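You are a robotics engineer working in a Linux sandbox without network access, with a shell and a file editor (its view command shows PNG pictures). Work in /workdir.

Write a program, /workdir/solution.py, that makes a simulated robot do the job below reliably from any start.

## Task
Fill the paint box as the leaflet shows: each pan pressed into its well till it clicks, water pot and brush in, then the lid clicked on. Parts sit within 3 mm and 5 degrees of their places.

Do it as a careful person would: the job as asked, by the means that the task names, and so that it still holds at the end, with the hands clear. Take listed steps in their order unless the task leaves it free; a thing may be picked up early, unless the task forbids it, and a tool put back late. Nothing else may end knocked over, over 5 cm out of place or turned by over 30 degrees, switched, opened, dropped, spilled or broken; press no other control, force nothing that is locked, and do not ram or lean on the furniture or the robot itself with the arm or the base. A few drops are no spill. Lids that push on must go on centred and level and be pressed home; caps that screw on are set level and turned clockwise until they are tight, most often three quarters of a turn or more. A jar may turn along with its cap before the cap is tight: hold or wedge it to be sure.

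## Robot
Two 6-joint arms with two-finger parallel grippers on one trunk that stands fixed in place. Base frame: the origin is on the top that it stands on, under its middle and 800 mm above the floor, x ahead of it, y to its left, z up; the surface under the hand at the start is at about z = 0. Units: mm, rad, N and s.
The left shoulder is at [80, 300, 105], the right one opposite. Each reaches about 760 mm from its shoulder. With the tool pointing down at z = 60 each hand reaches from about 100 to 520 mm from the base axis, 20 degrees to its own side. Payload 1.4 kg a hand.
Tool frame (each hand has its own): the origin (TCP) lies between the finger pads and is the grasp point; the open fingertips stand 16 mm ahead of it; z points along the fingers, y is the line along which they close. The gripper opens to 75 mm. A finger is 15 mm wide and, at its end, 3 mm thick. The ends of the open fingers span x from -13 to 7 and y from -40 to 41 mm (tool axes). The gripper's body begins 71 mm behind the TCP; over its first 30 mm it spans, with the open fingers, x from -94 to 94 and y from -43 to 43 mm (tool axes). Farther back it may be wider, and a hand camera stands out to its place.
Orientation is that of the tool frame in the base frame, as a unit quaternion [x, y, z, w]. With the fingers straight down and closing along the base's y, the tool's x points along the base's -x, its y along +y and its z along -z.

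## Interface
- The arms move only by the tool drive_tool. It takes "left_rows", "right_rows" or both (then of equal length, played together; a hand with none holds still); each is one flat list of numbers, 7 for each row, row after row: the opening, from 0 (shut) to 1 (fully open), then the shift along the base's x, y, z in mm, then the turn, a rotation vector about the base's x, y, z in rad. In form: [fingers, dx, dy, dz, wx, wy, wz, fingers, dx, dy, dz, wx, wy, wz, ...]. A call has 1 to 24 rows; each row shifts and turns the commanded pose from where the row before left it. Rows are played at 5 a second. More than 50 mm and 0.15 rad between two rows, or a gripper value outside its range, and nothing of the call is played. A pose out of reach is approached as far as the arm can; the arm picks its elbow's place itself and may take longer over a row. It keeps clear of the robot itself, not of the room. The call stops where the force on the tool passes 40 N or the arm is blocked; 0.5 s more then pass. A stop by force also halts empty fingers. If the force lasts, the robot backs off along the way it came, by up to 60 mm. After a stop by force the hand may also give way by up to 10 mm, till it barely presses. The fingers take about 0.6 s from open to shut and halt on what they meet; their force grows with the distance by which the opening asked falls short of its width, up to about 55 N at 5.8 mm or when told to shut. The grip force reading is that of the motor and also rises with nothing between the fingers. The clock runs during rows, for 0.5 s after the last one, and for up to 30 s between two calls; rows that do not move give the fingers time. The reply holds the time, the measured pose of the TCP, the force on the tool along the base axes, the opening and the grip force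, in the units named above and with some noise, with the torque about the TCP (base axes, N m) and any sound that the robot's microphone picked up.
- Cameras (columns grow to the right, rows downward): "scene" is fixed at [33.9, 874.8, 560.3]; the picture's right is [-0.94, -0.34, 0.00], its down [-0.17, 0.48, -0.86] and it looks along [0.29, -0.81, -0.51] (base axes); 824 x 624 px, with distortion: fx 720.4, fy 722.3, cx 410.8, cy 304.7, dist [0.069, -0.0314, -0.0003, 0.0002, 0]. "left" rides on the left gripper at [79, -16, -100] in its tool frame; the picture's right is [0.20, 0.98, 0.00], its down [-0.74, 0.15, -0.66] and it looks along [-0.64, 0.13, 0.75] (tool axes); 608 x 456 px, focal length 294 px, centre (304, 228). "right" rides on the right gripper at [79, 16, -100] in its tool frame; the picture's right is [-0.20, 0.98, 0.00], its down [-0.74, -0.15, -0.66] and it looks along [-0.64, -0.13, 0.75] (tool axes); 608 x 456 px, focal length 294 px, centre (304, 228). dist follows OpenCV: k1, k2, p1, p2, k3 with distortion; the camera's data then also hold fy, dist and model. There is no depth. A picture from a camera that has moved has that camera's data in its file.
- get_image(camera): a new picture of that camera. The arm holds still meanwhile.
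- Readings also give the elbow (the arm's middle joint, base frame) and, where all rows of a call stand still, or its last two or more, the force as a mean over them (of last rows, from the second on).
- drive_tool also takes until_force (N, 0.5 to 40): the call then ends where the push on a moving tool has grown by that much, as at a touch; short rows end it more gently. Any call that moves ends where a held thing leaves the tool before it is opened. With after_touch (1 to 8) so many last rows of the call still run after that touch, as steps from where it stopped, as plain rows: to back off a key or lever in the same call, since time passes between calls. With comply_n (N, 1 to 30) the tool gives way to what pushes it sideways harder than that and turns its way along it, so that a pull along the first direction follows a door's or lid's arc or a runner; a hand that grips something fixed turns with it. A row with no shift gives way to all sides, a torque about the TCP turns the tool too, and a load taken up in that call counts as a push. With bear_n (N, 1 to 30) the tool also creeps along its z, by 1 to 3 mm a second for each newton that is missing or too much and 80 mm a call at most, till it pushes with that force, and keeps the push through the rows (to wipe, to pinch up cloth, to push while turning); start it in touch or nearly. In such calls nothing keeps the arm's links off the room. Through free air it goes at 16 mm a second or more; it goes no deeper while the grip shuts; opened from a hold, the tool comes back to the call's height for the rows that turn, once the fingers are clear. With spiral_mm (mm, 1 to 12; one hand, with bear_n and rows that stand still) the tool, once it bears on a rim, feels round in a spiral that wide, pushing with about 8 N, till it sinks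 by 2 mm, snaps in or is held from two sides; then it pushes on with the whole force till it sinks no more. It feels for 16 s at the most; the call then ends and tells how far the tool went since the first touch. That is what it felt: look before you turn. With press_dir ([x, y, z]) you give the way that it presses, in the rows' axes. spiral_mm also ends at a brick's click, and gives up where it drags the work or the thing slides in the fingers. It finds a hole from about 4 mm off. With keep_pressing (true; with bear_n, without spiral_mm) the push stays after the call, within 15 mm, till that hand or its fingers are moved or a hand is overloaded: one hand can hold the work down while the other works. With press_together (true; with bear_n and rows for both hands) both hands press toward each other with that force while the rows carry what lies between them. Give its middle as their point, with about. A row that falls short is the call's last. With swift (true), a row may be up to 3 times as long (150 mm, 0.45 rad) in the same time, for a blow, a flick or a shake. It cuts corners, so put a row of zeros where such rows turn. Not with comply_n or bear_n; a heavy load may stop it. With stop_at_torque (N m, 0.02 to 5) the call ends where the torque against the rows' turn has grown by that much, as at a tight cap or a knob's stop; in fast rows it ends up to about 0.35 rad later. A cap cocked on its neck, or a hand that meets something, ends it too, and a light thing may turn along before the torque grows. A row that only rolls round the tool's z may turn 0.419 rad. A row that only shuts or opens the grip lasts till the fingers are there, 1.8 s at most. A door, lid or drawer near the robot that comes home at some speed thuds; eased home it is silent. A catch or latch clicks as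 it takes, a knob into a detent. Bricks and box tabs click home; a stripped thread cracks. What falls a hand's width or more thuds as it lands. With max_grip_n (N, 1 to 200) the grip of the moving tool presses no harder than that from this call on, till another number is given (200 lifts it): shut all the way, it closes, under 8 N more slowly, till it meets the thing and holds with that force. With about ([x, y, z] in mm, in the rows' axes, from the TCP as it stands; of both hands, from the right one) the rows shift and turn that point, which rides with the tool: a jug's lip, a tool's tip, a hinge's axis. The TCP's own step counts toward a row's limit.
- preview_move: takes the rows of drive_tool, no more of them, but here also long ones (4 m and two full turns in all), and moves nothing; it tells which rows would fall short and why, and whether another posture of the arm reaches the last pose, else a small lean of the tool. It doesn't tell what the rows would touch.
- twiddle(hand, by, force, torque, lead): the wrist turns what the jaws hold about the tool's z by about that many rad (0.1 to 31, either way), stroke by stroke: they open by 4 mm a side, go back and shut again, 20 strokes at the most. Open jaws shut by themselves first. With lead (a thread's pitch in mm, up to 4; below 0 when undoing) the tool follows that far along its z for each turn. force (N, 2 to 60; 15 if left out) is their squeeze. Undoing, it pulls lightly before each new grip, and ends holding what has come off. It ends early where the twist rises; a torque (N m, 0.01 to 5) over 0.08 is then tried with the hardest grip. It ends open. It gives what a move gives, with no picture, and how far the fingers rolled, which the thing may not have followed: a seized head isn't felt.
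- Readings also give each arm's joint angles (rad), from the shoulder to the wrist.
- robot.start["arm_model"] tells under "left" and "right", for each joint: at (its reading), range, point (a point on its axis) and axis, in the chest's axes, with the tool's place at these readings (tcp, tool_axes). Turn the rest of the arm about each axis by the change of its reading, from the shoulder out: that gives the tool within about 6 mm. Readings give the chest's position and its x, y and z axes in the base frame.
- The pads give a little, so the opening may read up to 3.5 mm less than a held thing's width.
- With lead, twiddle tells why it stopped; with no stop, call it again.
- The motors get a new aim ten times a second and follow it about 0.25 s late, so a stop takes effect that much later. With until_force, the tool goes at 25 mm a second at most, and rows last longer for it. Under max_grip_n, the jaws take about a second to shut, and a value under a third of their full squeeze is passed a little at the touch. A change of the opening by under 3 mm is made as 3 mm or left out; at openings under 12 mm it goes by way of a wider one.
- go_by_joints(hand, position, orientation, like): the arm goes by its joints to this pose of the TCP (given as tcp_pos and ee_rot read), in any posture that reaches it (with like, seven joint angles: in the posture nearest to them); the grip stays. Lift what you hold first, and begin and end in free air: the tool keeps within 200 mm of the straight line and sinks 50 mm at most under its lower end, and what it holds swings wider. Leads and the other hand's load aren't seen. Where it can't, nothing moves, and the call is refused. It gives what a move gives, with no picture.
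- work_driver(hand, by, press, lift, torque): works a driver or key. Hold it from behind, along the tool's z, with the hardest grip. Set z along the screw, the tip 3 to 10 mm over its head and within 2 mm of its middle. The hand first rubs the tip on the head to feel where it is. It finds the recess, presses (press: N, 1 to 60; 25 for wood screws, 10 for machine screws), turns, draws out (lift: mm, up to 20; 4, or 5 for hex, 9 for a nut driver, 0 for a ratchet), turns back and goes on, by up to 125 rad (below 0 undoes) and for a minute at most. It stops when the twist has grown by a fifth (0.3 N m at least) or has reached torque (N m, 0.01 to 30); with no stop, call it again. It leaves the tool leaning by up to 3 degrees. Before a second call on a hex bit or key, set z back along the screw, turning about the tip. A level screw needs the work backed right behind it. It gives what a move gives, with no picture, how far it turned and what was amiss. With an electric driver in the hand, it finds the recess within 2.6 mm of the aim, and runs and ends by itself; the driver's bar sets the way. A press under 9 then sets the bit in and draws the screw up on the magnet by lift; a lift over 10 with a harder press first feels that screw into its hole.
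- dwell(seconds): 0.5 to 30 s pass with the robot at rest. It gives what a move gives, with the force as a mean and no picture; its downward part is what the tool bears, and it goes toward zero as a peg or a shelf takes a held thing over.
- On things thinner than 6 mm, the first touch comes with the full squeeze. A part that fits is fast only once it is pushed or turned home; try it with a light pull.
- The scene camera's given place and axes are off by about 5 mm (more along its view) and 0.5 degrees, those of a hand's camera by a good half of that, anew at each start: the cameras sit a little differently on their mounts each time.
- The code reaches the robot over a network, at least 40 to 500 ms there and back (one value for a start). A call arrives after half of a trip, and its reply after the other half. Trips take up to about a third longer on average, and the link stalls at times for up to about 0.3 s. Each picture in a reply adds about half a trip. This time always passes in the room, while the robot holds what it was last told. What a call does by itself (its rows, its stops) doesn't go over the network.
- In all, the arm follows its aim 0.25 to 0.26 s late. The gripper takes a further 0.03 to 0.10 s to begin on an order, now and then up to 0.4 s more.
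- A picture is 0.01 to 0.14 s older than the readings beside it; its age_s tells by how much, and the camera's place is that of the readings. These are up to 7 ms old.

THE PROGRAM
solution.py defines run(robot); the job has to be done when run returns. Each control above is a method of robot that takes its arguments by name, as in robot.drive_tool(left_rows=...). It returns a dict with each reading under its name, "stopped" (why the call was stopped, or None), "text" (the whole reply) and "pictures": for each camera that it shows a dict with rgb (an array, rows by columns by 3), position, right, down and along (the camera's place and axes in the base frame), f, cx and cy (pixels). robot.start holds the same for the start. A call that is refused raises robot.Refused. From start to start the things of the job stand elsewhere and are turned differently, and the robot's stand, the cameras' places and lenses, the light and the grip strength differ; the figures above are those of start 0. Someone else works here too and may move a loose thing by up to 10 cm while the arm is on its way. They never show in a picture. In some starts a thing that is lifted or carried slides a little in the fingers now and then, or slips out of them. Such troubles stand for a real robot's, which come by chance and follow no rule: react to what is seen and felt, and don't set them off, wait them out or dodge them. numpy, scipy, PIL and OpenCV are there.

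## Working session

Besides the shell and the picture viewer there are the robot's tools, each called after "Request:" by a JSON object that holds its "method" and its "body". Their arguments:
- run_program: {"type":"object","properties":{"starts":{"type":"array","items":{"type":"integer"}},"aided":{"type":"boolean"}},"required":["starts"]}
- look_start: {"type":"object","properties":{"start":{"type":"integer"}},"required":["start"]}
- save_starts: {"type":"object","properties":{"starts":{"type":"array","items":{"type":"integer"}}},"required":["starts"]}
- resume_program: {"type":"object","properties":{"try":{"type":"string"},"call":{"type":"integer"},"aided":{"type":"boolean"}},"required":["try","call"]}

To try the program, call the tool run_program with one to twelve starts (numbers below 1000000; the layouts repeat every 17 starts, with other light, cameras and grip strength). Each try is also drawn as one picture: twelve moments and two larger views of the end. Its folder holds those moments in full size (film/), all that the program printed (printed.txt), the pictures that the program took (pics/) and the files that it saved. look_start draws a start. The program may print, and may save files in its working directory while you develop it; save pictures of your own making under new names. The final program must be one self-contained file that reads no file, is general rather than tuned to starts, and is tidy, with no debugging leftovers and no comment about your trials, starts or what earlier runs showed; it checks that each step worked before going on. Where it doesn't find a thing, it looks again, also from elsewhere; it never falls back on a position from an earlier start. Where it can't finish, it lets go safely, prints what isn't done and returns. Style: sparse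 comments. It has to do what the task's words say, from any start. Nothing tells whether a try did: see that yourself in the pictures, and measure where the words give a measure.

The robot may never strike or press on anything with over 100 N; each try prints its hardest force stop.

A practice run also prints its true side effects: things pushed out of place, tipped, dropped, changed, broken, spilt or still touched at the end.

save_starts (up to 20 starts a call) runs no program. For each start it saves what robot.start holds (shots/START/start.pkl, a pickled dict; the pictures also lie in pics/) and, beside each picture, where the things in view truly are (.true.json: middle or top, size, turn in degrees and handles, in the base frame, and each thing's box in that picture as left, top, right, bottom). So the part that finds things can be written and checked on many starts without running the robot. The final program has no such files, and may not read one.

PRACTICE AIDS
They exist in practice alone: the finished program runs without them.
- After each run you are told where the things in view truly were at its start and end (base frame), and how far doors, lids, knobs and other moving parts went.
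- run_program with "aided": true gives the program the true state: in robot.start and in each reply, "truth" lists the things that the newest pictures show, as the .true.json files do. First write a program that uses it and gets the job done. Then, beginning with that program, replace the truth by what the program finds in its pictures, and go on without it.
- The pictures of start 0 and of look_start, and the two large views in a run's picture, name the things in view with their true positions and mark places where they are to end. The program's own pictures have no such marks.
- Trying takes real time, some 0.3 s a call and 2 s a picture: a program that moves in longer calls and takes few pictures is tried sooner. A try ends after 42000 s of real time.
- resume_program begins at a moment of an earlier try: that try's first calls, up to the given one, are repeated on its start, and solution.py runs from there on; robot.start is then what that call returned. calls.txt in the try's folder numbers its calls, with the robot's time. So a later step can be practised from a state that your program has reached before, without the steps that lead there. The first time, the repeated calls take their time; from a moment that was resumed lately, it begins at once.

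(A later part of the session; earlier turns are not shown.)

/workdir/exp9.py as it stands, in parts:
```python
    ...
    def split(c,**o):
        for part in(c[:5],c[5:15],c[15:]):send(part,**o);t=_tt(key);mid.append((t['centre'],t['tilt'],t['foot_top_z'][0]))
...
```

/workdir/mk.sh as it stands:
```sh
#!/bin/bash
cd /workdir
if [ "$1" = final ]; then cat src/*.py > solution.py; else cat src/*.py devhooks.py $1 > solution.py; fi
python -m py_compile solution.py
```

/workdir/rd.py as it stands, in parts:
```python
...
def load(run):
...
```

```bash
cd /workdir && ./mk.sh; cat > t48.py <<'E'
import glob,pickle,numpy as np,cv2
rows=[]
def stats(st,k):
    for side in('left','right'):
        p=st['pictures'][side];im=np.asarray(p['rgb']);hsv=cv2.cvtColor(cv2.GaussianBlur(im,(0,0),1).astype(np.float32)/255,cv2.COLOR_RGB2HSV)[:230]
        w=(hsv[...,0]>15)&(hsv[...,0]<60)&(hsv[...,1]>.12)&(hsv[...,2]>.2)
        g=im[:230].mean(2).astype(np.float32);noise=np.median(abs(g-cv2.GaussianBlur(g,(0,0),1)))
        e=cv2.GaussianBlur(g,(0,0),.7);sharp=np.percentile(abs(cv2.Sobel(e,-1,0,1)),99.8)/np.percentile(abs(cv2.Sobel(cv2.GaussianBlur(g,(0,0),2.5),-1,0,1)),99.8)
        m=np.median(hsv[w],0) if w.sum()>500 else np.full(3,np.nan)
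        rows.append((k,side[0],*m,noise,sharp,p['f'],(g>250).mean()))
for k in range(100,160):stats(pickle.load(open(f'shots/{k}/start.pkl','rb')),k)
for r in glob.glob('runs/01[789]_*')+glob.glob('runs/020_*'):stats(pickle.load(open(r+'/log.pkl','rb'))[2],-int(r.split('start')[1]))
for i,n in enumerate(('hue','sat','val','noise','sharp','f','white')):
    s=sorted([r for r in rows if r[2+i]==r[2+i]],key=lambda r:r[2+i]);f=lambda r:f'{r[0]}{r[1]}:{r[2+i]:.3g}'
    print(n,*map(f,s[:5]),'..',f(s[len(s)//2]),'..',*map(f,s[-5:]))
E
python t48.py
```

```text
hue -3l:32.8 100r:34.5 -66r:34.6 138r:34.9 159l:35.4 .. 155l:41.7 .. -6l:49 -76r:49.2 133l:50.6 148l:51.4 144l:52.1
sat -51l:0.181 -6l:0.184 -51r:0.193 -11l:0.196 -72r:0.202 .. -10l:0.296 .. -77r:0.381 138r:0.387 -3l:0.406 111r:0.416 145r:0.428
val 110r:0.584 115l:0.584 124r:0.596 123l:0.612 130r:0.616 .. 122r:0.749 .. -67r:0.894 -11l:0.906 108l:0.918 -69l:0.937 -9l:0.988
noise 116l:0.45 -10l:0.451 125l:0.464 119l:0.466 142l:0.477 .. -8l:0.781 .. 124r:1.36 -5r:1.39 159r:1.41 152r:1.41 109l:1.44
sharp 124l:1.87 122l:1.91 154l:1.93 147l:1.96 116l:2 .. 131r:2.46 .. -9r:3.09 107r:3.11 -8r:3.12 -77r:3.14 -51r:3.19
f 100l:294 100r:294 101l:294 101r:294 102l:294 .. 142l:294 .. -74r:294 -83l:294 -83r:294 -70l:294 -70r:294
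white 102l:0 103l:0 104l:0 105r:0 106l:0 .. 140r:4.29e-05 .. 101r:0.0156 152r:0.0164 -67r:0.0175 -76r:0.0224 -9l:0.0566
```

```bash
cd /workdir && ls && wc -l src/*.py && cat mk.sh
```

```text
__pycache__
boxfit0.py
calls.py
data.py
dev.py
devhooks.py
devlog.py
ed.py
exp1.py
exp2.py
exp3.py
exp4.py
exp5.py
exp6.py
exp7.py
exp8.py
exp9.py
geo.py
grab.py
kin.py
kin_only.py
layouts.py
mk.sh
moves.py
pics
pics.py
rd.py
runs
shots
solution.py
src
st.py
start0
t1.py
t10.py
t11.py
t12.py
t13.py
t14.py
t15.py
t16.py
t17.py
t18.py
t19.py
t2.py
t20.py
t21.py
t22.py
t23.py
t24.py
t25.py
t26.py
t27.py
t28.py
t29.py
t3.py
t30.py
t31.py
t32.py
t33.py
t34.py
t35.py
t36.py
t37.py
t38.py
t39.py
t4.py
t40.py
t41.py
t42.py
t43.py
t44.py
t45.py
t46.py
t47.py
t48.py
t5.py
t6.py
t7.py
t8.py
t9.py
tmp
tools_montage.py
tr.sh
tr2.sh
  130 src/a_base.py
  262 src/b_arm.py
  133 src/c_view.py
  196 src/d_box.py
  376 src/e_things.py
  266 src/f_bench.py
  375 src/g_job.py
 1738 total
#!/bin/bash
cd /workdir
if [ "$1" = final ]; then cat src/*.py > solution.py; else cat src/*.py devhooks.py $1 > solution.py; fi
python -m py_compile solution.py
```

```bash
cd /workdir && ./mk.sh && cat src/a_base.py src/b_arm.py
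```

```text
"""Fills the paint box: eight pans, the water pot, the brush and the lid. Units: mm, rad, N."""
import collections
import contextlib
import itertools
import re

import cv2
import numpy as np
from scipy.spatial.transform import Rotation

EX, EY, EZ = np.eye(3)


class Trouble(Exception):
    """A step did not work."""


class Lost(Trouble):
    """A search has turned up nothing."""


def pose(p=(0, 0, 0), R=None):
    T = np.eye(4)
    T[:3, 3] = p
    if R is not None:
        T[:3, :3] = R
    return T


def spin(w):
    return Rotation.from_rotvec(w).as_matrix()


def turn(axis, degrees):
    return pose(R=spin(np.asarray(axis, float) * np.radians(degrees)))


def rotvec(R):
    return Rotation.from_matrix(R).as_rotvec()


def turns(axis, degrees):
    return np.array([turn(axis, a) for a in degrees])


def products(A, B):
    return (np.asarray(A)[:, None] @ np.asarray(B)[None]).reshape(-1, 4, 4)


def inv(T):
    return pose(-T[:3, :3].T @ T[:3, 3], T[:3, :3].T)


def apply(T, P):
    return np.asarray(P, float) @ T[:3, :3].T + T[:3, 3]


def apply_all(poses, P):
    return np.asarray(P, float) @ poses[..., :3, :3].swapaxes(-1, -2) + poses[..., None, :3, 3]


def offset(A, B):
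    """Shift and turn, in world axes, that take pose A to pose B."""
    return np.r_[B[:3, 3] - A[:3, 3], rotvec(B[:3, :3] @ A[:3, :3].T)]


def nudged(T, d):
    return pose(T[:3, 3] + d[:3], spin(d[3:]) @ T[:3, :3])


def raised(T, dz):
    return pose((0, 0, dz)) @ T


def drawn_back(T, d):
    return T @ pose((0, 0, -d))


def apart(A, B):
    """How far two poses differ, in mm and degrees."""
    d = offset(A, B)
    return np.array([norm(d[:3]), np.degrees(norm(d[3:]))])


def norm(v):
    return np.linalg.norm(v, axis=-1)


def unit(v):
    return v / np.maximum(norm(v), 1e-9)[..., None]


def heading(T):
    return np.degrees(np.arctan2(T[1, 0], T[0, 0]))


def lean(T):
    return np.degrees(np.arccos(np.clip(T[..., 2, 2], -1, 1)))


def flat(p, degrees):
    return pose(p) @ turn(EZ, degrees)


def ramp(x, low, high):
    return np.clip((x - low) / (high - low), 0, 1)


def corners(low, high):
    return np.array(list(itertools.product(*zip(low, high))), float)


def ring(radius, z, n=24):
    a = np.arange(n) * 2 * np.pi / n
    return np.c_[radius * np.cos(a), radius * np.sin(a), np.full(n, float(z))]


def box_distance(X, half):
    d = abs(X) - half
    return norm(np.maximum(d, 0)) + np.minimum(d.max(-1), 0)


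DOWN = pose(R=np.diag([-1.0, 1, -1]))  # a tool that points down, its camera on the -x side


def picture_pose(picture):
    axes = np.array([picture["right"], picture["down"], picture["along"]], float).T
    return pose(picture["position"], spin(rotvec(axes)))


FINGER = np.array([(8, 0, 14), (8, 2, 14), (-7, 0, 16), (-7, 2, 16), (8, 6, -7), (8, 0, -60), (8, 22, -60),
                   (-90, 0, -60), (-90, 10, -60)], float)  # corners, in the tool's frame with the jaws shut


def hand_points(gap):
    """Points all over the fingers and the underside of the hand."""
    P = []
    for z in (15, 9, 2, -6, -16, -28, -43, -60):
        rear, front = -7 - 1.1 * (15 - z), np.interp(z, (-60, -7, 15), (22, 6, 3))
        for s in np.linspace(0, 1, 3 + (15 - z) // 18):
            thick = front + s * (np.interp(z, (-60, 15), (10, 3)) - front)
            P += [(8 + s * (rear - 8), side * (gap / 2 + thick), z) for side in (1, -1)]
    P += itertools.product(np.linspace(-94, 94, 9), (-43, -15, 15, 43), [-71])
    return np.array(P + list(itertools.product([100], (-38, 0, 38), (-85, -115))), float)


class Arm:
    """One arm. Its poses are the best estimate of where the tool truly is, not the readings."""

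    FRICTION = np.array([5.0, 16.5, 11.0, 9.5, 10.5, 9.5]) * 1e-3  # how far a joint trails its command
    FINE = np.array([2.0, 2.5, 2.5, 2.5, 2.5, 4.0]) * 1e-3  # smaller moves are not tried
    STIFFNESS = np.array([80.0, 80.0, 80.0, 10.0, 10.0, 10.0])  # N m / rad
    LEVER = np.array([1, 1, 1, 200.0, 200.0, 200.0])

    def __init__(self, robot, side):
        self.robot, self.side = robot, side
        self.sign = 1 if side == "left" else -1
        model = robot.start["arm_model"][side]
        chest = pose(robot.start["chest position"], np.array(robot.start["chest axes"], float).T)
        self.used = [i for i, (low, high) in enumerate(model["range"]) if high > low]
        self.zero = np.array(model["at"])[self.used]
        self.low, self.high = np.array(model["range"])[self.used].T
        self.points = apply(chest, model["point"])[self.used]
        self.axes = unit(np.array(model["axis"])[self.used]) @ chest[:3, :3].T
        self.cross = np.array([np.cross(np.eye(3), a) for a in self.axes])
        self.home = chest @ pose(model["tcp"], spin(rotvec(np.array(model["tool_axes"]).T)))
        self.bias = np.zeros(6)
        self.grip = 1.0
        self.white = np.ones(3)
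        self.load = self.width = self.origin = None  # the thing in the fingers, and where it lay
        self.hold = self.grasped = None  # its pose in the tool's frame: as last seen, and as it was taken
        self.touched = None  # the thing that any click heard belongs to
        self.slack = 0.0  # degrees by which the load's pitch in the fingers may be off
        self.take(robot.start)
        self.command = self.q.copy()
        self.read_mount = inv(self.fk(self.q)) @ picture_pose(robot.start["pictures"][side])
        self.mount = self.read_mount.copy()

    def chain(self, q):
        """The tool's pose, and the joints' axes and places, for one set of joint angles or many."""
        a = np.asarray(q, float) - self.zero
        R, t = np.broadcast_to(np.eye(3), a.shape[:-1] + (3, 3)), np.zeros(a.shape[:-1] + (3,))
        axes, points = [], []
        for i, K in enumerate(self.cross):
            axes.append(R @ self.axes[i])
            points.append(R @ self.points[i] + t)
            angle = a[..., i, None, None]
            R = R @ (np.eye(3) + np.sin(angle) * K + (1 - np.cos(angle)) * (K @ K))
            t = points[-1] - R @ self.points[i]
        T = np.zeros(a.shape[:-1] + (4, 4))
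        T[..., :3, :3], T[..., :3, 3], T[..., 3, 3] = R @ self.home[:3, :3], R @ self.home[:3, 3] + t, 1
        return T, np.stack(axes, -2), np.stack(points, -2)

    def fk(self, q):
        return self.chain(q)[0]

    def jacobian(self, q):
        T, axes, points = self.chain(q)
        return T, np.swapaxes(np.concatenate([np.cross(axes, T[..., None, :3, 3] - points), axes], -1), -1, -2)

    def ik(self, T, q=None):
        """Joint angles for one pose or many, without regard to limits, and how far they miss."""
        shape, T = np.shape(T)[:-2], np.reshape(T, (-1, 4, 4))
        if q is None:
            d = T[:, :2, 3] - 45 * T[:, :2, 0] - 165 * T[:, :2, 2] - self.points[0, :2]
            bearing = np.arctan2(d[:, 1], d[:, 0])
            roll = np.arctan2(T[:, 0, 1], T[:, 1, 1]) + bearing
            q = np.zeros((len(T), 6)) + [0, 0.5, 1.5, 1.1, 1.57, 0]
            q[:, 0] = bearing * self.axes[0, 2]
            q[:, 5] = -((roll + np.pi) % (2 * np.pi) - np.pi) * np.sign(self.axes[5, 2])
        q, miss, todo = np.zeros((len(T), 6)) + q, np.zeros(len(T)), np.arange(len(T))
        for _ in range(20):
            now, J = self.jacobian(q[todo])
            e = np.c_[T[todo, :3, 3] - now[:, :3, 3], rotvec(T[todo, :3, :3] @ now[:, :3, :3].swapaxes(1, 2))] * self.LEVER
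            miss[todo] = norm(e)
            J = J * self.LEVER[:, None]
            step = np.linalg.solve(J.swapaxes(1, 2) @ J + 60 * np.eye(6), J.swapaxes(1, 2) @ e[..., None])[..., 0]
            q[todo] += step * np.minimum(1, 0.4 / np.maximum(abs(step).max(1, keepdims=True), 1e-9))
            todo = todo[miss[todo] > 0.1]
            if not len(todo):
                break
        return q.reshape(shape + (6,)), miss.reshape(shape)

    def solve(self, T, q=None):
        """Readings at which the tool truly has pose T, and their room (rad) to the joints' ends and the robot."""
        q, miss = self.ik(T, None if q is None else q + self.bias)
        q = q - self.bias
        room = np.minimum(q - self.low, self.high - q)
        room[..., 2] = np.minimum(room[..., 2], 0.5 * (q[..., 2] - 0.3))
        return q, np.where(miss < 0.5, np.minimum(room.min(-1), self.elbow_room(q) / 250), -1.0)

    def elbow_room(self, q):
        """How far the hand stays from the upper arm, the post in the middle of the stand and the other shoulder."""
        X = apply_all(self.fk(q), [(70, -20 * self.sign, -130), (0, 45, -60), (0, -45, -60), (-110, 40, -70), (-110, -40, -70)])
        others = norm(X[..., :2] - self.points[1, :2] * (1, -1)) - 50
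        return np.min([self.from_upper_arm(q, X) - 70, norm(X[..., :2]) - 64, others], (0, -1))

    def from_upper_arm(self, q, X):
        points = self.chain(q)[2]
        shoulder, upper = points[..., 1:2, :], points[..., 2:3, :] - points[..., 1:2, :]
        s = np.clip(((X - shoulder) * upper).sum(-1) / (upper ** 2).sum(-1), 0, 1)
        return norm(X - shoulder - s[..., None] * upper)

    def take(self, reply):
        s = self.side
        read = pose(reply[s + "_tcp_pos"], Rotation.from_quat(reply[s + "_ee_rot"]).as_matrix())
        self.q = self.ik(read, np.array(reply[s + "_joint angles"])[self.used])[0]
        self.gap, self.force = reply[s + "_finger_gap"], norm(reply[s + "_force"])
        self.listen(reply)

    def listen(self, reply):
        for sound in re.findall("snap|click|pop", "".join(re.findall("heard:.*", reply["text"]))) if self.touched else ():
            self.touched.clicked = sound != "pop"

    @property
    def tool(self):
        return self.fk(self.q + self.bias)

    def sync(self):
        """Makes the commanded pose known again; the hand has to be free."""
        self.command = np.clip(self.q, self.low + 0.03, self.high - 0.03)
        T, like = self.fk(self.command), np.zeros(7)
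        like[self.used] = self.command
        with contextlib.suppress(self.robot.Refused):
            self.take(self.robot.go_by_joints(hand=self.side, position=T[:3, 3].tolist(), like=like.tolist(),
                                              orientation=Rotation.from_matrix(T[:3, :3]).as_quat().tolist()))

    def send(self, commands, **options):
        """Plays joint commands, one a row."""
        commands = np.clip(commands, self.low + 0.004, self.high - 0.004)
        poses = self.fk(np.vstack([self.command, commands]))
        rows = []
        for A, B in zip(poses, poses[1:]):
            d = offset(A, B)
            n = int(max(norm(d[:3]) / 48, norm(d[3:]) / 0.145)) + 1
            rows += [[self.grip, *(d / n)]] * n
        for i in range(0, len(rows), 24):
            reply = self.robot.drive_tool(**{self.side + "_rows": np.ravel(rows[i:i + 24]).tolist()}, **options)
            self.take(reply)
            if reply["stopped"] or "out of reach" in reply["text"]:
                self.command = self.q.copy()
                raise Trouble(f"the {self.side} hand was stopped: {reply['stopped'] or 'out of reach'}")
        self.command = commands[-1]

    def follow(self, path, still=2, efforts=0.0):
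        """Runs along readings, each command leading by what the joint's friction will hold back."""
        lead, last, commands = self.command - self.q, self.q, []
        for q in path:
            way = np.sign(q - last)
            most = np.where(abs(q - self.q) < 0.015, 1.8, 1.0) * self.FRICTION
            moving = abs(q - last) > self.FINE
            lead = np.where(moving, way * np.clip(way * lead, self.FRICTION, most), np.clip(lead, -self.FRICTION, self.FRICTION))
            last = np.where(moving, q, last)
            commands.append(last + lead)
        commands = list(np.array(commands) + efforts)
        self.send(commands + commands[-1:] * still)

    def move(self, goal, step=30.0, still=2):
        """Goes straight to a pose."""
        d = offset(self.tool, goal)
        n = int(max(norm(d[:3]) / step, norm(d[3:]) / min(0.12, step / 150))) + 1
        path, room = self.solve(np.array([nudged(self.tool, d * (i + 1) / n) for i in range(n)]), self.q)
        if room.min() < -0.03:
            raise Trouble(f"the {self.side} hand cannot reach")
        self.follow(path, still)

    def rise(self, height):
        """Lifts the tool, leaning it outward where the reach ends."""
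        q = self.at_height(self.q, self.tool[2, 3] + height)
        self.follow(np.linspace(self.q, q, int(height / 9) + 2)[1:])

    def place(self, goal, step=8.0, within=1.2, tries=3):
        """Moves, then trims the readings until they are within so many mm."""
        for _ in range(tries):
            self.move(goal, step)
            d = offset(self.tool, goal)
            if norm(d[:3]) < within and norm(d[3:]) < 0.012 * within:
                break

    def outward(self, point):
        """A frame at the point with its x pointing away from the shoulder."""
        dx, dy = point[:2] - self.points[0, :2]
        return flat(point, np.degrees(np.arctan2(dy, dx)))

    def at_height(self, q, height):
        """Readings for the same pose no lower than a height, leant outward as far as the reach needs."""
        T = self.fk(q + self.bias)
        if T[2, 3] > height - 1:
            return q
        T = raised(T, height - T[2, 3])
        F = self.outward(T[:3, 3])
        options, room = self.solve(np.array([F @ turn(EY, -a) @ inv(F) @ T for a in range(0, 45, 3)]), q)
        return options[np.argmax(np.minimum(room, 0.04))]

    def route(self, goal, height):
        """Readings that lead up to a height, over and down to the readings given."""
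        def between(a, b):
            n = int(max(norm(offset(self.fk(a), self.fk(b))[:3]) / 32, abs(b - a).max() / 0.13)) + 1
            return list(np.linspace(a, b, n + 1)[1:])

        up, over = self.at_height(self.q, height), self.at_height(goal, height)
        way = [self.at_height(q, height - 5) for q in between(up, over)]
        return np.array(between(self.q, up) + [up] + way + [over] + between(over, goal))

    def glide(self, poses, forces, points):
        """Runs along poses, pushing with a force at a point in each."""
        path, room = self.solve(np.array(poses), self.q)
        if room.min() < -0.03:
            raise Trouble(f"the {self.side} hand cannot reach")
        self.follow(path, 2, np.array([self.effort(*each) for each in zip(path, forces, points)]))

    def effort(self, q, force, point):
        """The change of command that makes a blocked tool push with this force at this point."""
        T, J = self.jacobian(q + self.bias)
        return (J[:3] + np.cross(J[3:].T, point - T[:3, 3]).T).T @ force / 1000 / self.STIFFNESS

    def press(self, point, forces):
        """Pushes down ever harder until the thing it touches clicks, then eases off."""
        rest, push, last = self.command, self.effort(self.q, -EZ, point), 0
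        for force in forces:
            if self.touched.clicked or self.force > 31:
                break
            try:
                self.send([rest + push * f for f in ((last + force) / 2, force, force, force)])
            except Trouble:
                return
            last = force
        self.send([rest + push * f for f in np.linspace(last, 0, 5)[1:]])

    def fingers(self, gap, force=None):
        self.grip = float(np.clip(gap / 75, 0, 1))
        self.send([self.command] * (6 if force else 3), **({"max_grip_n": force} if force else {}))

    def look(self):
        reply = self.robot.get_image(camera=self.side)
        self.listen(reply)
        picture = reply["pictures"][self.side]
        self.q = self.ik(picture_pose(picture) @ inv(self.read_mount), self.q)[0]
        return self.view(picture, self.q, self.gap)

    def view(self, picture, q, gap):
        """The picture taken at these readings, with the hand itself marked as hiding the rest."""
        tool = self.fk(q + self.bias)
        view = View(picture, tool @ self.mount, self.white)
        view.arm, view.q, view.gap = self, q, gap
        for side in (1, -1):
            view.hide(apply(tool, (FINGER + [0, gap / 2, 0]) * [1, side, 1]), 3)
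        view.hide(apply(tool, corners((-94, -60, -64), (2, 60, -75))), 3)
        view.hide(np.vstack([ring(42, z) + self.points[0] * (1, 1, 0) for z in (0, 140)]))
        return view
```

```bash
cd /workdir && cat src/c_view.py src/d_box.py
```

```text
# hue and its spread, least saturation, range of brightness
PAINTS = {"yellow": (58, 11, 0.33, 0.1, 2), "orange": (21, 10.5, 0.38, 0.22, 2), "red": (0, 11, 0.42, 0.08, 2),
          "pink": (-28, 20, 0.12, 0.2, 2), "purple": (268, 21, 0.28, 0.06, 2), "blue": (229, 16, 0.38, 0.06, 2),
          "green": (118, 36, 0.28, 0.06, 2), "brown": (16, 11.5, 0.27, 0.05, 0.62), "teal": (178, 24, 0.33, -1, 2),
          "gold": (44, 10, 0.55, 0.2, 2), "knob": (23, 10.5, 0.36, 0.2, 2), "black": (0, 360, -1, -1, 0.2),
          "wood": (36, 14, 0.16, 0.12, 2)}


class View:
    """A picture with its camera's pose."""

    def __init__(self, picture, T, white=1.0):
        self.place(T)
        self.picture, self.maps = picture, {}
        self.rgb = cv2.GaussianBlur(np.asarray(picture["rgb"], np.float32), (0, 0), 0.7)
        self.hsv = cv2.cvtColor((self.rgb / white / 255).astype(np.float32), cv2.COLOR_RGB2HSV)
        self.hidden = np.zeros(self.rgb.shape[:2], np.uint8)
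        self.f = np.array([picture["f"], picture.get("fy", picture["f"])])
        self.centre = np.array([picture["cx"], picture["cy"]])
        self.k = np.asarray(picture["dist"])[:2] if picture.get("dist") is not None else np.zeros(2)

    def place(self, T):
        self.T, self.eye = T, T[:3, 3]

    def paint(self, name):
        """How far each pixel has this colour, from 0 to 1."""
        if name not in self.maps:
            h, s, v = cv2.split(self.hsv)
            if name == "white":
                share = ramp(-s, -0.3, -0.17) * ramp(v / cv2.blur(v, (61, 61)).clip(0.1, 0.6), 0.3, 1.3)
            else:
                hue, spread, saturation, dark, bright = PAINTS[name]
                share = (ramp(-abs((h - hue + 180) % 360 - 180), -1.25 * spread, -0.75 * spread)
                         * ramp(s - saturation, -0.06, 0.06) * ramp(v - dark, -0.04, 0.04) * ramp(bright - v, -0.06, 0.06))
            self.maps[name] = share.astype(np.float32)
        return self.maps[name]

    def hide(self, X, grow=2):
        """Marks what lies behind the hull of these points."""
        X = X[(X - self.eye) @ self.T[:3, 2] > 5]
        if len(X) > 2:
            hull = cv2.convexHull(np.round(np.clip(self.project(X), -3000, 3000) * 8).astype(np.int32))
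            cv2.fillConvexPoly(self.hidden, hull, 1, shift=3)
            cv2.polylines(self.hidden, [hull], True, 1, 2 * grow + 1, shift=3)

    def shows(self, uv, border=3):
        h, w = self.hidden.shape
        u, v = np.round(uv[..., 0]).astype(int), np.round(uv[..., 1]).astype(int)
        inside = (u >= border) & (v >= border) & (u < w - border) & (v < h - border)
        return inside & (self.hidden[np.clip(v, 0, h - 1), np.clip(u, 0, w - 1)] == 0)

    def project(self, P):
        X = (np.asarray(P, float) - self.T[:3, 3]) @ self.T[:3, :3]
        xy = X[..., :2] / np.maximum(X[..., 2:], 1.0)
        r2 = np.minimum((xy ** 2).sum(-1, keepdims=True), 1.5)
        return xy * (1 + self.k[0] * r2 + self.k[1] * r2 * r2) * self.f + self.centre

    def ray(self, uv):
        xy = seen = (np.asarray(uv, float) - self.centre) / self.f
        for _ in range(5):
            r2 = (xy ** 2).sum(-1, keepdims=True)
            xy = seen / (1 + self.k[0] * r2 + self.k[1] * r2 * r2)
        return unit(np.concatenate([xy, np.ones_like(xy[..., :1])], -1) @ self.T[:3, :3].T)

    def hit(self, uv, z):
        d = self.ray(uv)
        return self.T[:3, 3] + d * ((z - self.T[2, 3]) / np.minimum(d[..., 2:], -1e-3))

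    def sample(self, image, P):
        """The picture's values at a grid of points in space."""
        uv = self.project(P).astype(np.float32)
        return cv2.remap(image, uv[..., 0], uv[..., 1], cv2.INTER_LINEAR)

    def across(self, X, tangent, outward):
        """Picture places of edge points, and the directions across the edge."""
        uv = self.project(X)
        t = unit(self.project(X + 0.3 * tangent) - uv)
        n = np.c_[-t[:, 1], t[:, 0]]
        return uv, n * np.where(((self.project(X + 0.3 * outward) - uv) * n).sum(1) < 0, -1, 1)[:, None]


def depth_in(polygon, uv):
    """How far points lie inside a convex polygon."""
    hull = cv2.convexHull(polygon.astype(np.float32))[:, 0]
    t = unit(np.roll(hull, -1, 0) - hull)
    return (t[:, 0] * (uv[:, None, 1] - hull[:, 1]) - t[:, 1] * (uv[:, None, 0] - hull[:, 0])).min(1)


def profiles(image, uv, n, steps, smear=1.2):
    """The picture along lines across an edge, averaged along the edge."""
    t = np.c_[-n[:, 1], n[:, 0]]
    along = np.arange(-smear, smear + 0.01, 1.2)
    at = uv[:, None] + n[:, None] * steps[:, None] + (t * along[:, None, None])[:, :, None]
    at = at.reshape(-1, len(steps), 2).astype(np.float32)
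    values = cv2.remap(image, at[..., 0], at[..., 1], cv2.INTER_LINEAR, borderMode=cv2.BORDER_REPLICATE)
    return values.reshape(len(along), len(uv), *values.shape[1:]).mean(0)


def crest(g, k, climb=2):
    """The place of each row's peak next to index k, to a fraction of a step."""
    i = np.arange(len(k))
    k = np.clip(k, 1, g.shape[1] - 2)
    for _ in range(climb):
        k = np.clip(k + (g[i, k + 1] > g[i, k]) * 1 - (g[i, k - 1] > g[i, k]) * 1, 1, g.shape[1] - 2)
    a, b, c = g[i, k - 1], g[i, k], g[i, k + 1]
    return k + np.clip(0.5 * (a - c) / np.minimum(a - 2 * b + c, -1e-6), -0.6, 0.6)


class Prior:
    """What is known of a pose beforehand: spreads (mm, degrees) along the given axes."""

    def __init__(self, T, shift, degrees, axes=np.eye(3)):
        self.T = T
        self.W = np.kron(np.eye(2), axes.T) / np.r_[np.zeros(3) + shift, np.radians(np.zeros(3) + degrees)][:, None]

    def cost(self, T):
        return float(((self.W @ offset(self.T, T)) ** 2).sum())


def adjust(T, view, P, found, n, weight, prior, scale):
    """Moves a pose so that its edge points P fall on the edges found. Gives pose, misses and information."""
    for _ in range(4):
        X = apply(T, P)
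        uv = view.project(X)
        r = ((uv - found) * n).sum(1)
        g = np.stack([((view.project(X + 0.01 * e) - uv) * n).sum(1) * 100 for e in np.eye(3)], 1)
        J = np.c_[g, np.cross(X - T[:3, 3], g)]
        w = weight / (1 + (r / scale) ** 2) ** 2
        H = J.T @ (J * w[:, None]) + prior.W.T @ prior.W
        T = nudged(T, -np.linalg.solve(H, J.T @ (w * r) + prior.W.T @ prior.W @ offset(prior.T, T)))
    return T, ((view.project(apply(T, P)) - found) * n).sum(1), H


# The paint box, measured from the middle of its top; its x is short and points from the groove to the wells.
BOX_TOP, BOARD_TOP = 28.0, 9.0
BOX_HALF = np.array([59.4, 102.0])
WELLS = {colour: (x, 80.1 - 38 * i)
         for x, row in ((32.6, ("yellow", "orange", "red", "pink")), (-16.4, ("purple", "blue", "green", "brown")))
         for i, colour in enumerate(row)}
WELL_HALF, WELL_DEPTH = np.array([17.0, 11.5]), 6.0
POT_WELL, POT_WELL_RADIUS = (13.6, -74.9), 18.5
GROOVE, GROOVE_HALF = (-47.4, 0.1), np.array([6.6, 76.9])


def box_edges():
    """Points on the rims of the box's top, the way onto the white top from each, and whose rim it is."""
    rows = []

    def rectangle(name, middle, half, way):
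        for axis, s in itertools.product((0, 1), (1, -1)):
            reach = half[1 - axis] - 1.8
            for t in np.linspace(-reach, reach, int(reach / 1.9) + 2):
                p, n = np.r_[middle, 0.0], np.zeros(3)
                p[axis] += s * half[axis]
                p[1 - axis] += t
                n[axis] = s * way
                rows.append((p, n, name))

    for colour, middle in WELLS.items():
        rectangle(colour + " pan", middle, WELL_HALF, 1)
    rectangle("brush", GROOVE, GROOVE_HALF, 1)
    rectangle("rim", (0, 0), BOX_HALF, -1)
    rows += [(np.r_[POT_WELL, 0] + POT_WELL_RADIUS * n, n, "water pot") for n in ring(1, 0, 28)]
    return tuple(np.array(column) for column in zip(*rows))


BOX_P, BOX_N, BOX_OWNER = box_edges()


def plan_grid(half_x, half_y, cell):
    return np.stack(np.meshgrid(np.arange(-half_x, half_x + 0.01, cell), np.arange(-half_y, half_y + 0.01, cell),
                                [0.0], indexing="ij"), -1)[:, :, 0]


def box_drawing(degrees, scale, half, cell):
    """How bright the box looks from above, turned and scaled."""
    P = apply(turn(EZ, -degrees), plan_grid(*half, cell))[..., :2] / scale
    image = np.where((abs(P) < BOX_HALF).all(-1), 1.0, 0.35)
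    for middle in WELLS.values():
        image[(abs(P - middle) < WELL_HALF).all(-1)] = 0.72
    image[(abs(P - GROOVE) < GROOVE_HALF).all(-1) | (norm(P - POT_WELL) < POT_WELL_RADIUS)] = 0.75
    return image.astype(np.float32)


def detail(image, valid, width):
    valid = valid.astype(np.float32)
    mean = cv2.GaussianBlur(image * valid, (0, 0), width) / np.maximum(cv2.GaussianBlur(valid, (0, 0), width), 1e-3)
    return (image - mean) * valid


def match_box(view, T, spread, angles, scales=(1.0,), cell=1.5):
    """The level box pose within so many mm of T that agrees best with the picture."""
    half = (78, 120) if max(np.abs(angles)) < 15 else (135, 135)
    seen = view.sample(view.rgb.min(2), apply(T, plan_grid(half[0] + spread, half[1] + spread, cell)))
    seen = detail(seen, seen > 40, 9 / cell)
    best = (-np.inf,)
    for a, s in itertools.product(angles, scales):
        drawing = box_drawing(a, s, half, cell)
        _, value, _, at = cv2.minMaxLoc(cv2.matchTemplate(seen, detail(drawing, drawing > 0, 9 / cell), cv2.TM_CCORR))
        best = max(best, (value / s, a, s, at))
    _, a, s, at = best
    found = T @ flat((at[1] * cell - spread, at[0] * cell - spread, 0), a)
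    return pose(view.eye + (found[:3, 3] - view.eye) / s, found[:3, :3])


def box_features(view, T, filled):
    """The edges that the picture should have against the box's white top: points, tangents and ways onto the white."""
    eye = apply(inv(T), view.eye)
    shown = ~np.isin(BOX_OWNER, [thing.name for thing in filled])
    P, m, rim = BOX_P[shown], BOX_N[shown], BOX_OWNER[shown] == "rim"
    slant = ((eye - P) * m).sum(1) / eye[2]
    P[rim & (slant < 0.45)] -= 3 * m[rim & (slant < 0.45)] + 6 * EZ  # there the ledge for the lid shows beyond the top
    P[rim & (slant < -0.03), 2] = BOARD_TOP - BOX_TOP
    rows = [(P, np.cross(m, EZ), m)]
    for thing in filled:
        if thing.name.endswith("pan"):
            P, t, m = thing.parts[0].outline(view, T @ thing.seat, 7)
            rows.append((apply(thing.seat, P[P[:, 2] > 6]), *(v[P[:, 2] > 6] @ thing.seat[:3, :3].T for v in (t, m))))
    P, t, m = (np.concatenate(column) for column in zip(*rows))
    uv, free = view.project(apply(T, P)), np.ones(len(P), bool)
    for thing in filled:
        own = (P[:, 2] > 0) & (norm(P - thing.seat[:3, 3]) < 22)
        for part in thing.parts:
            free &= own | (depth_in(view.project(apply(T @ thing.seat, part.hull)), uv) < -3)
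    free &= view.shows(uv, 4)
    return P[free], t[free], m[free]


def fit_box(view, T, filled=(), reaches=(7, 5, 3, 2, 2)):
    """Fits the box's edges. Gives the pose, the number and share of edge points that fit, and the information."""
    grey = view.rgb.min(2)
    prior = Prior(T, 15, 4)
    for reach in reaches:
        P, t, m = box_features(view, T, filled)
        if len(P) < 30:
            return T, 0, 0.0, None
        uv, n = view.across(apply(T, P), t @ T[:3, :3].T, m @ T[:3, :3].T)
        steps = np.arange(-reach - 2, reach + 2.01, 0.5)
        p = profiles(grey, uv, n, steps)
        white = np.percentile(p.max(1), 60)
        slope = p[:, 3:-1] - p[:, 1:-3]
        score = ((np.minimum(slope, 0.12 * white) + 0.1 * slope) * (p[:, 4:] > np.where(P[:, 2:] < -9, 0.25, 0.7) * white)
                 * np.exp(-0.6 * (steps[2:-2] / reach) ** 2))
        found = uv + n * (steps[2] + 0.5 * crest(slope, score.argmax(1)))[:, None]
        ok = score.max(1) > 0.02 * white
        T, r, H = adjust(T, view, P, found, n, ok * np.where(P[:, 2] == 0, 2.0, 1.0), prior, max(0.25 * reach, 0.7))
    good = int((ok & (abs(r) < np.where(P[:, 2] == 0, 0.9, 1.4))).sum())
    return T, good, good / len(P), H


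def search_box(view, filled=()):
    """Looks for the box anywhere in a picture. Gives the number of edge points that fit, and the pose."""
    middle = pose(view.hit(view.centre * (1, 0.7), BOX_TOP))
    rough = match_box(view, middle, 150, range(0, 360, 6), cell=3)
    found = [fit_box(view, match_box(view, rough @ turn(EZ, a), 15, range(-4, 5, 4), (0.93, 1, 1.07)), filled) for a in (0, 180)]
    return max(((edges * (share > 0.6), T) for T, edges, share, _ in found), key=lambda pair: pair[0])


def box_white(views, box):
    """The colour cast of a camera, from the box's white top."""
    P = apply(box, plan_grid(56, 98, 2))
    colours = np.vstack([view.sample(view.rgb, P)[view.shows(view.project(P))] for view in views])
    colours = colours[(colours.min(1) > 110) & (colours.max(1) < 245)]
    return np.median(colours / colours.mean(1, keepdims=True), 0) if len(colours) > 50 else np.ones(3)


TIP = np.array([8.0, 38.5, 13.0])  # where the silhouette of an open finger peaks, in the tool's frame


def mount_from_tips(arm, views):
    """The camera's true place on the tool, from views with open fingers: only they are dark in all of them."""
    brightest = np.max([view.rgb.max(2) for view in views], 0)
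    camera = View(views[0].picture, arm.read_mount)
    tips = TIP * [[1, -1, 1], [1, 1, 1]]
    peaks = []
    for u, v in np.round(camera.project(tips)).astype(int):
        patch = cv2.resize(brightest[v - 22:v + 36, u - 26:u + 27], None, fx=4, fy=4)
        dark, light = np.percentile(patch[150:], 10), np.percentile(patch[:100], 40)
        labels = cv2.connectedComponents((patch < (dark + light) / 2).astype(np.uint8))[1]
        if light < dark + 50 or not labels[-1].any():
            return None
        rows, columns = np.nonzero(labels == np.bincount(labels[-1][labels[-1] > 0]).argmax())
        peaks.append([u - 26.4 + columns[rows < rows.min() + 6].mean() / 4, v - 22.5 + rows.min() / 4])
    d = camera.ray(np.array(peaks))
    t = np.linalg.lstsq(np.c_[d[0], -d[1]], tips[0] - tips[1], rcond=None)[0]
    error = camera.eye + t @ d / 2 - tips.mean(0)
    if norm(t[0] * d[0] - t[1] * d[1] - tips[0] + tips[1]) > 1.3 or norm(error) > 14:
        return None
    return pose(-error) @ arm.read_mount


class Calibration:
    """Kalman filter for both arms' joint offsets and the box's place, fed with sightings of the box."""

    def __init__(self, arms, box):
        self.arms, self.box = arms, box
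        self.P = np.diag(np.r_[np.tile([0.025, 0.025, 0.025, 0.035, 0.025, 0.025], 2), 12, 12, 0.03] ** 2)

    def loosen(self):
        """The box has been touched and may have slid."""
        self.P[12:, 12:] += np.diag([2.0, 2.0, 0.015]) ** 2

    def add(self, view, seen, information):
        """Takes in a sighting; gives the best estimate of the box's pose in the terms of this arm, as it stands."""
        arm = view.arm
        relative = inv(view.T) @ seen
        T, J = arm.jacobian(view.q + arm.bias)
        seen = T @ arm.mount @ relative
        J[:3] += np.cross(J[3:].T, seen[:3, 3] - T[:3, 3]).T
        first = 6 * self.arms.index(arm)
        H = np.zeros((6, 15))
        H[:, first:first + 6], H[[0, 1, 5], [12, 13, 14]] = J, -1
        blur = 6 * np.linalg.inv(information)
        noise = blur + 0.005 ** 2 * J @ J.T + np.diag([0.3] * 3 + [1e-5] * 3)
        miss = offset(seen, self.box)
        if miss @ np.linalg.solve(H @ self.P @ H.T + noise, miss) > 30:
            self.P[12:, 12:] += np.diag([30.0, 30.0, 0.2]) ** 2
        trust = np.linalg.inv(H @ self.P @ H.T + noise)
        relative = inv(T @ arm.mount) @ nudged(seen, blur @ trust @ miss)
        K = self.P @ H.T @ trust
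        change = K @ miss
        self.P = (np.eye(15) - K @ H) @ self.P
        for i, each in enumerate(self.arms):
            each.bias = each.bias + change[6 * i:6 * i + 6]
        self.box = nudged(self.box, np.r_[change[12:14], 0, 0, 0, change[14]])
        view.place(arm.fk(view.q + arm.bias) @ arm.mount)
        return view.T @ relative
```

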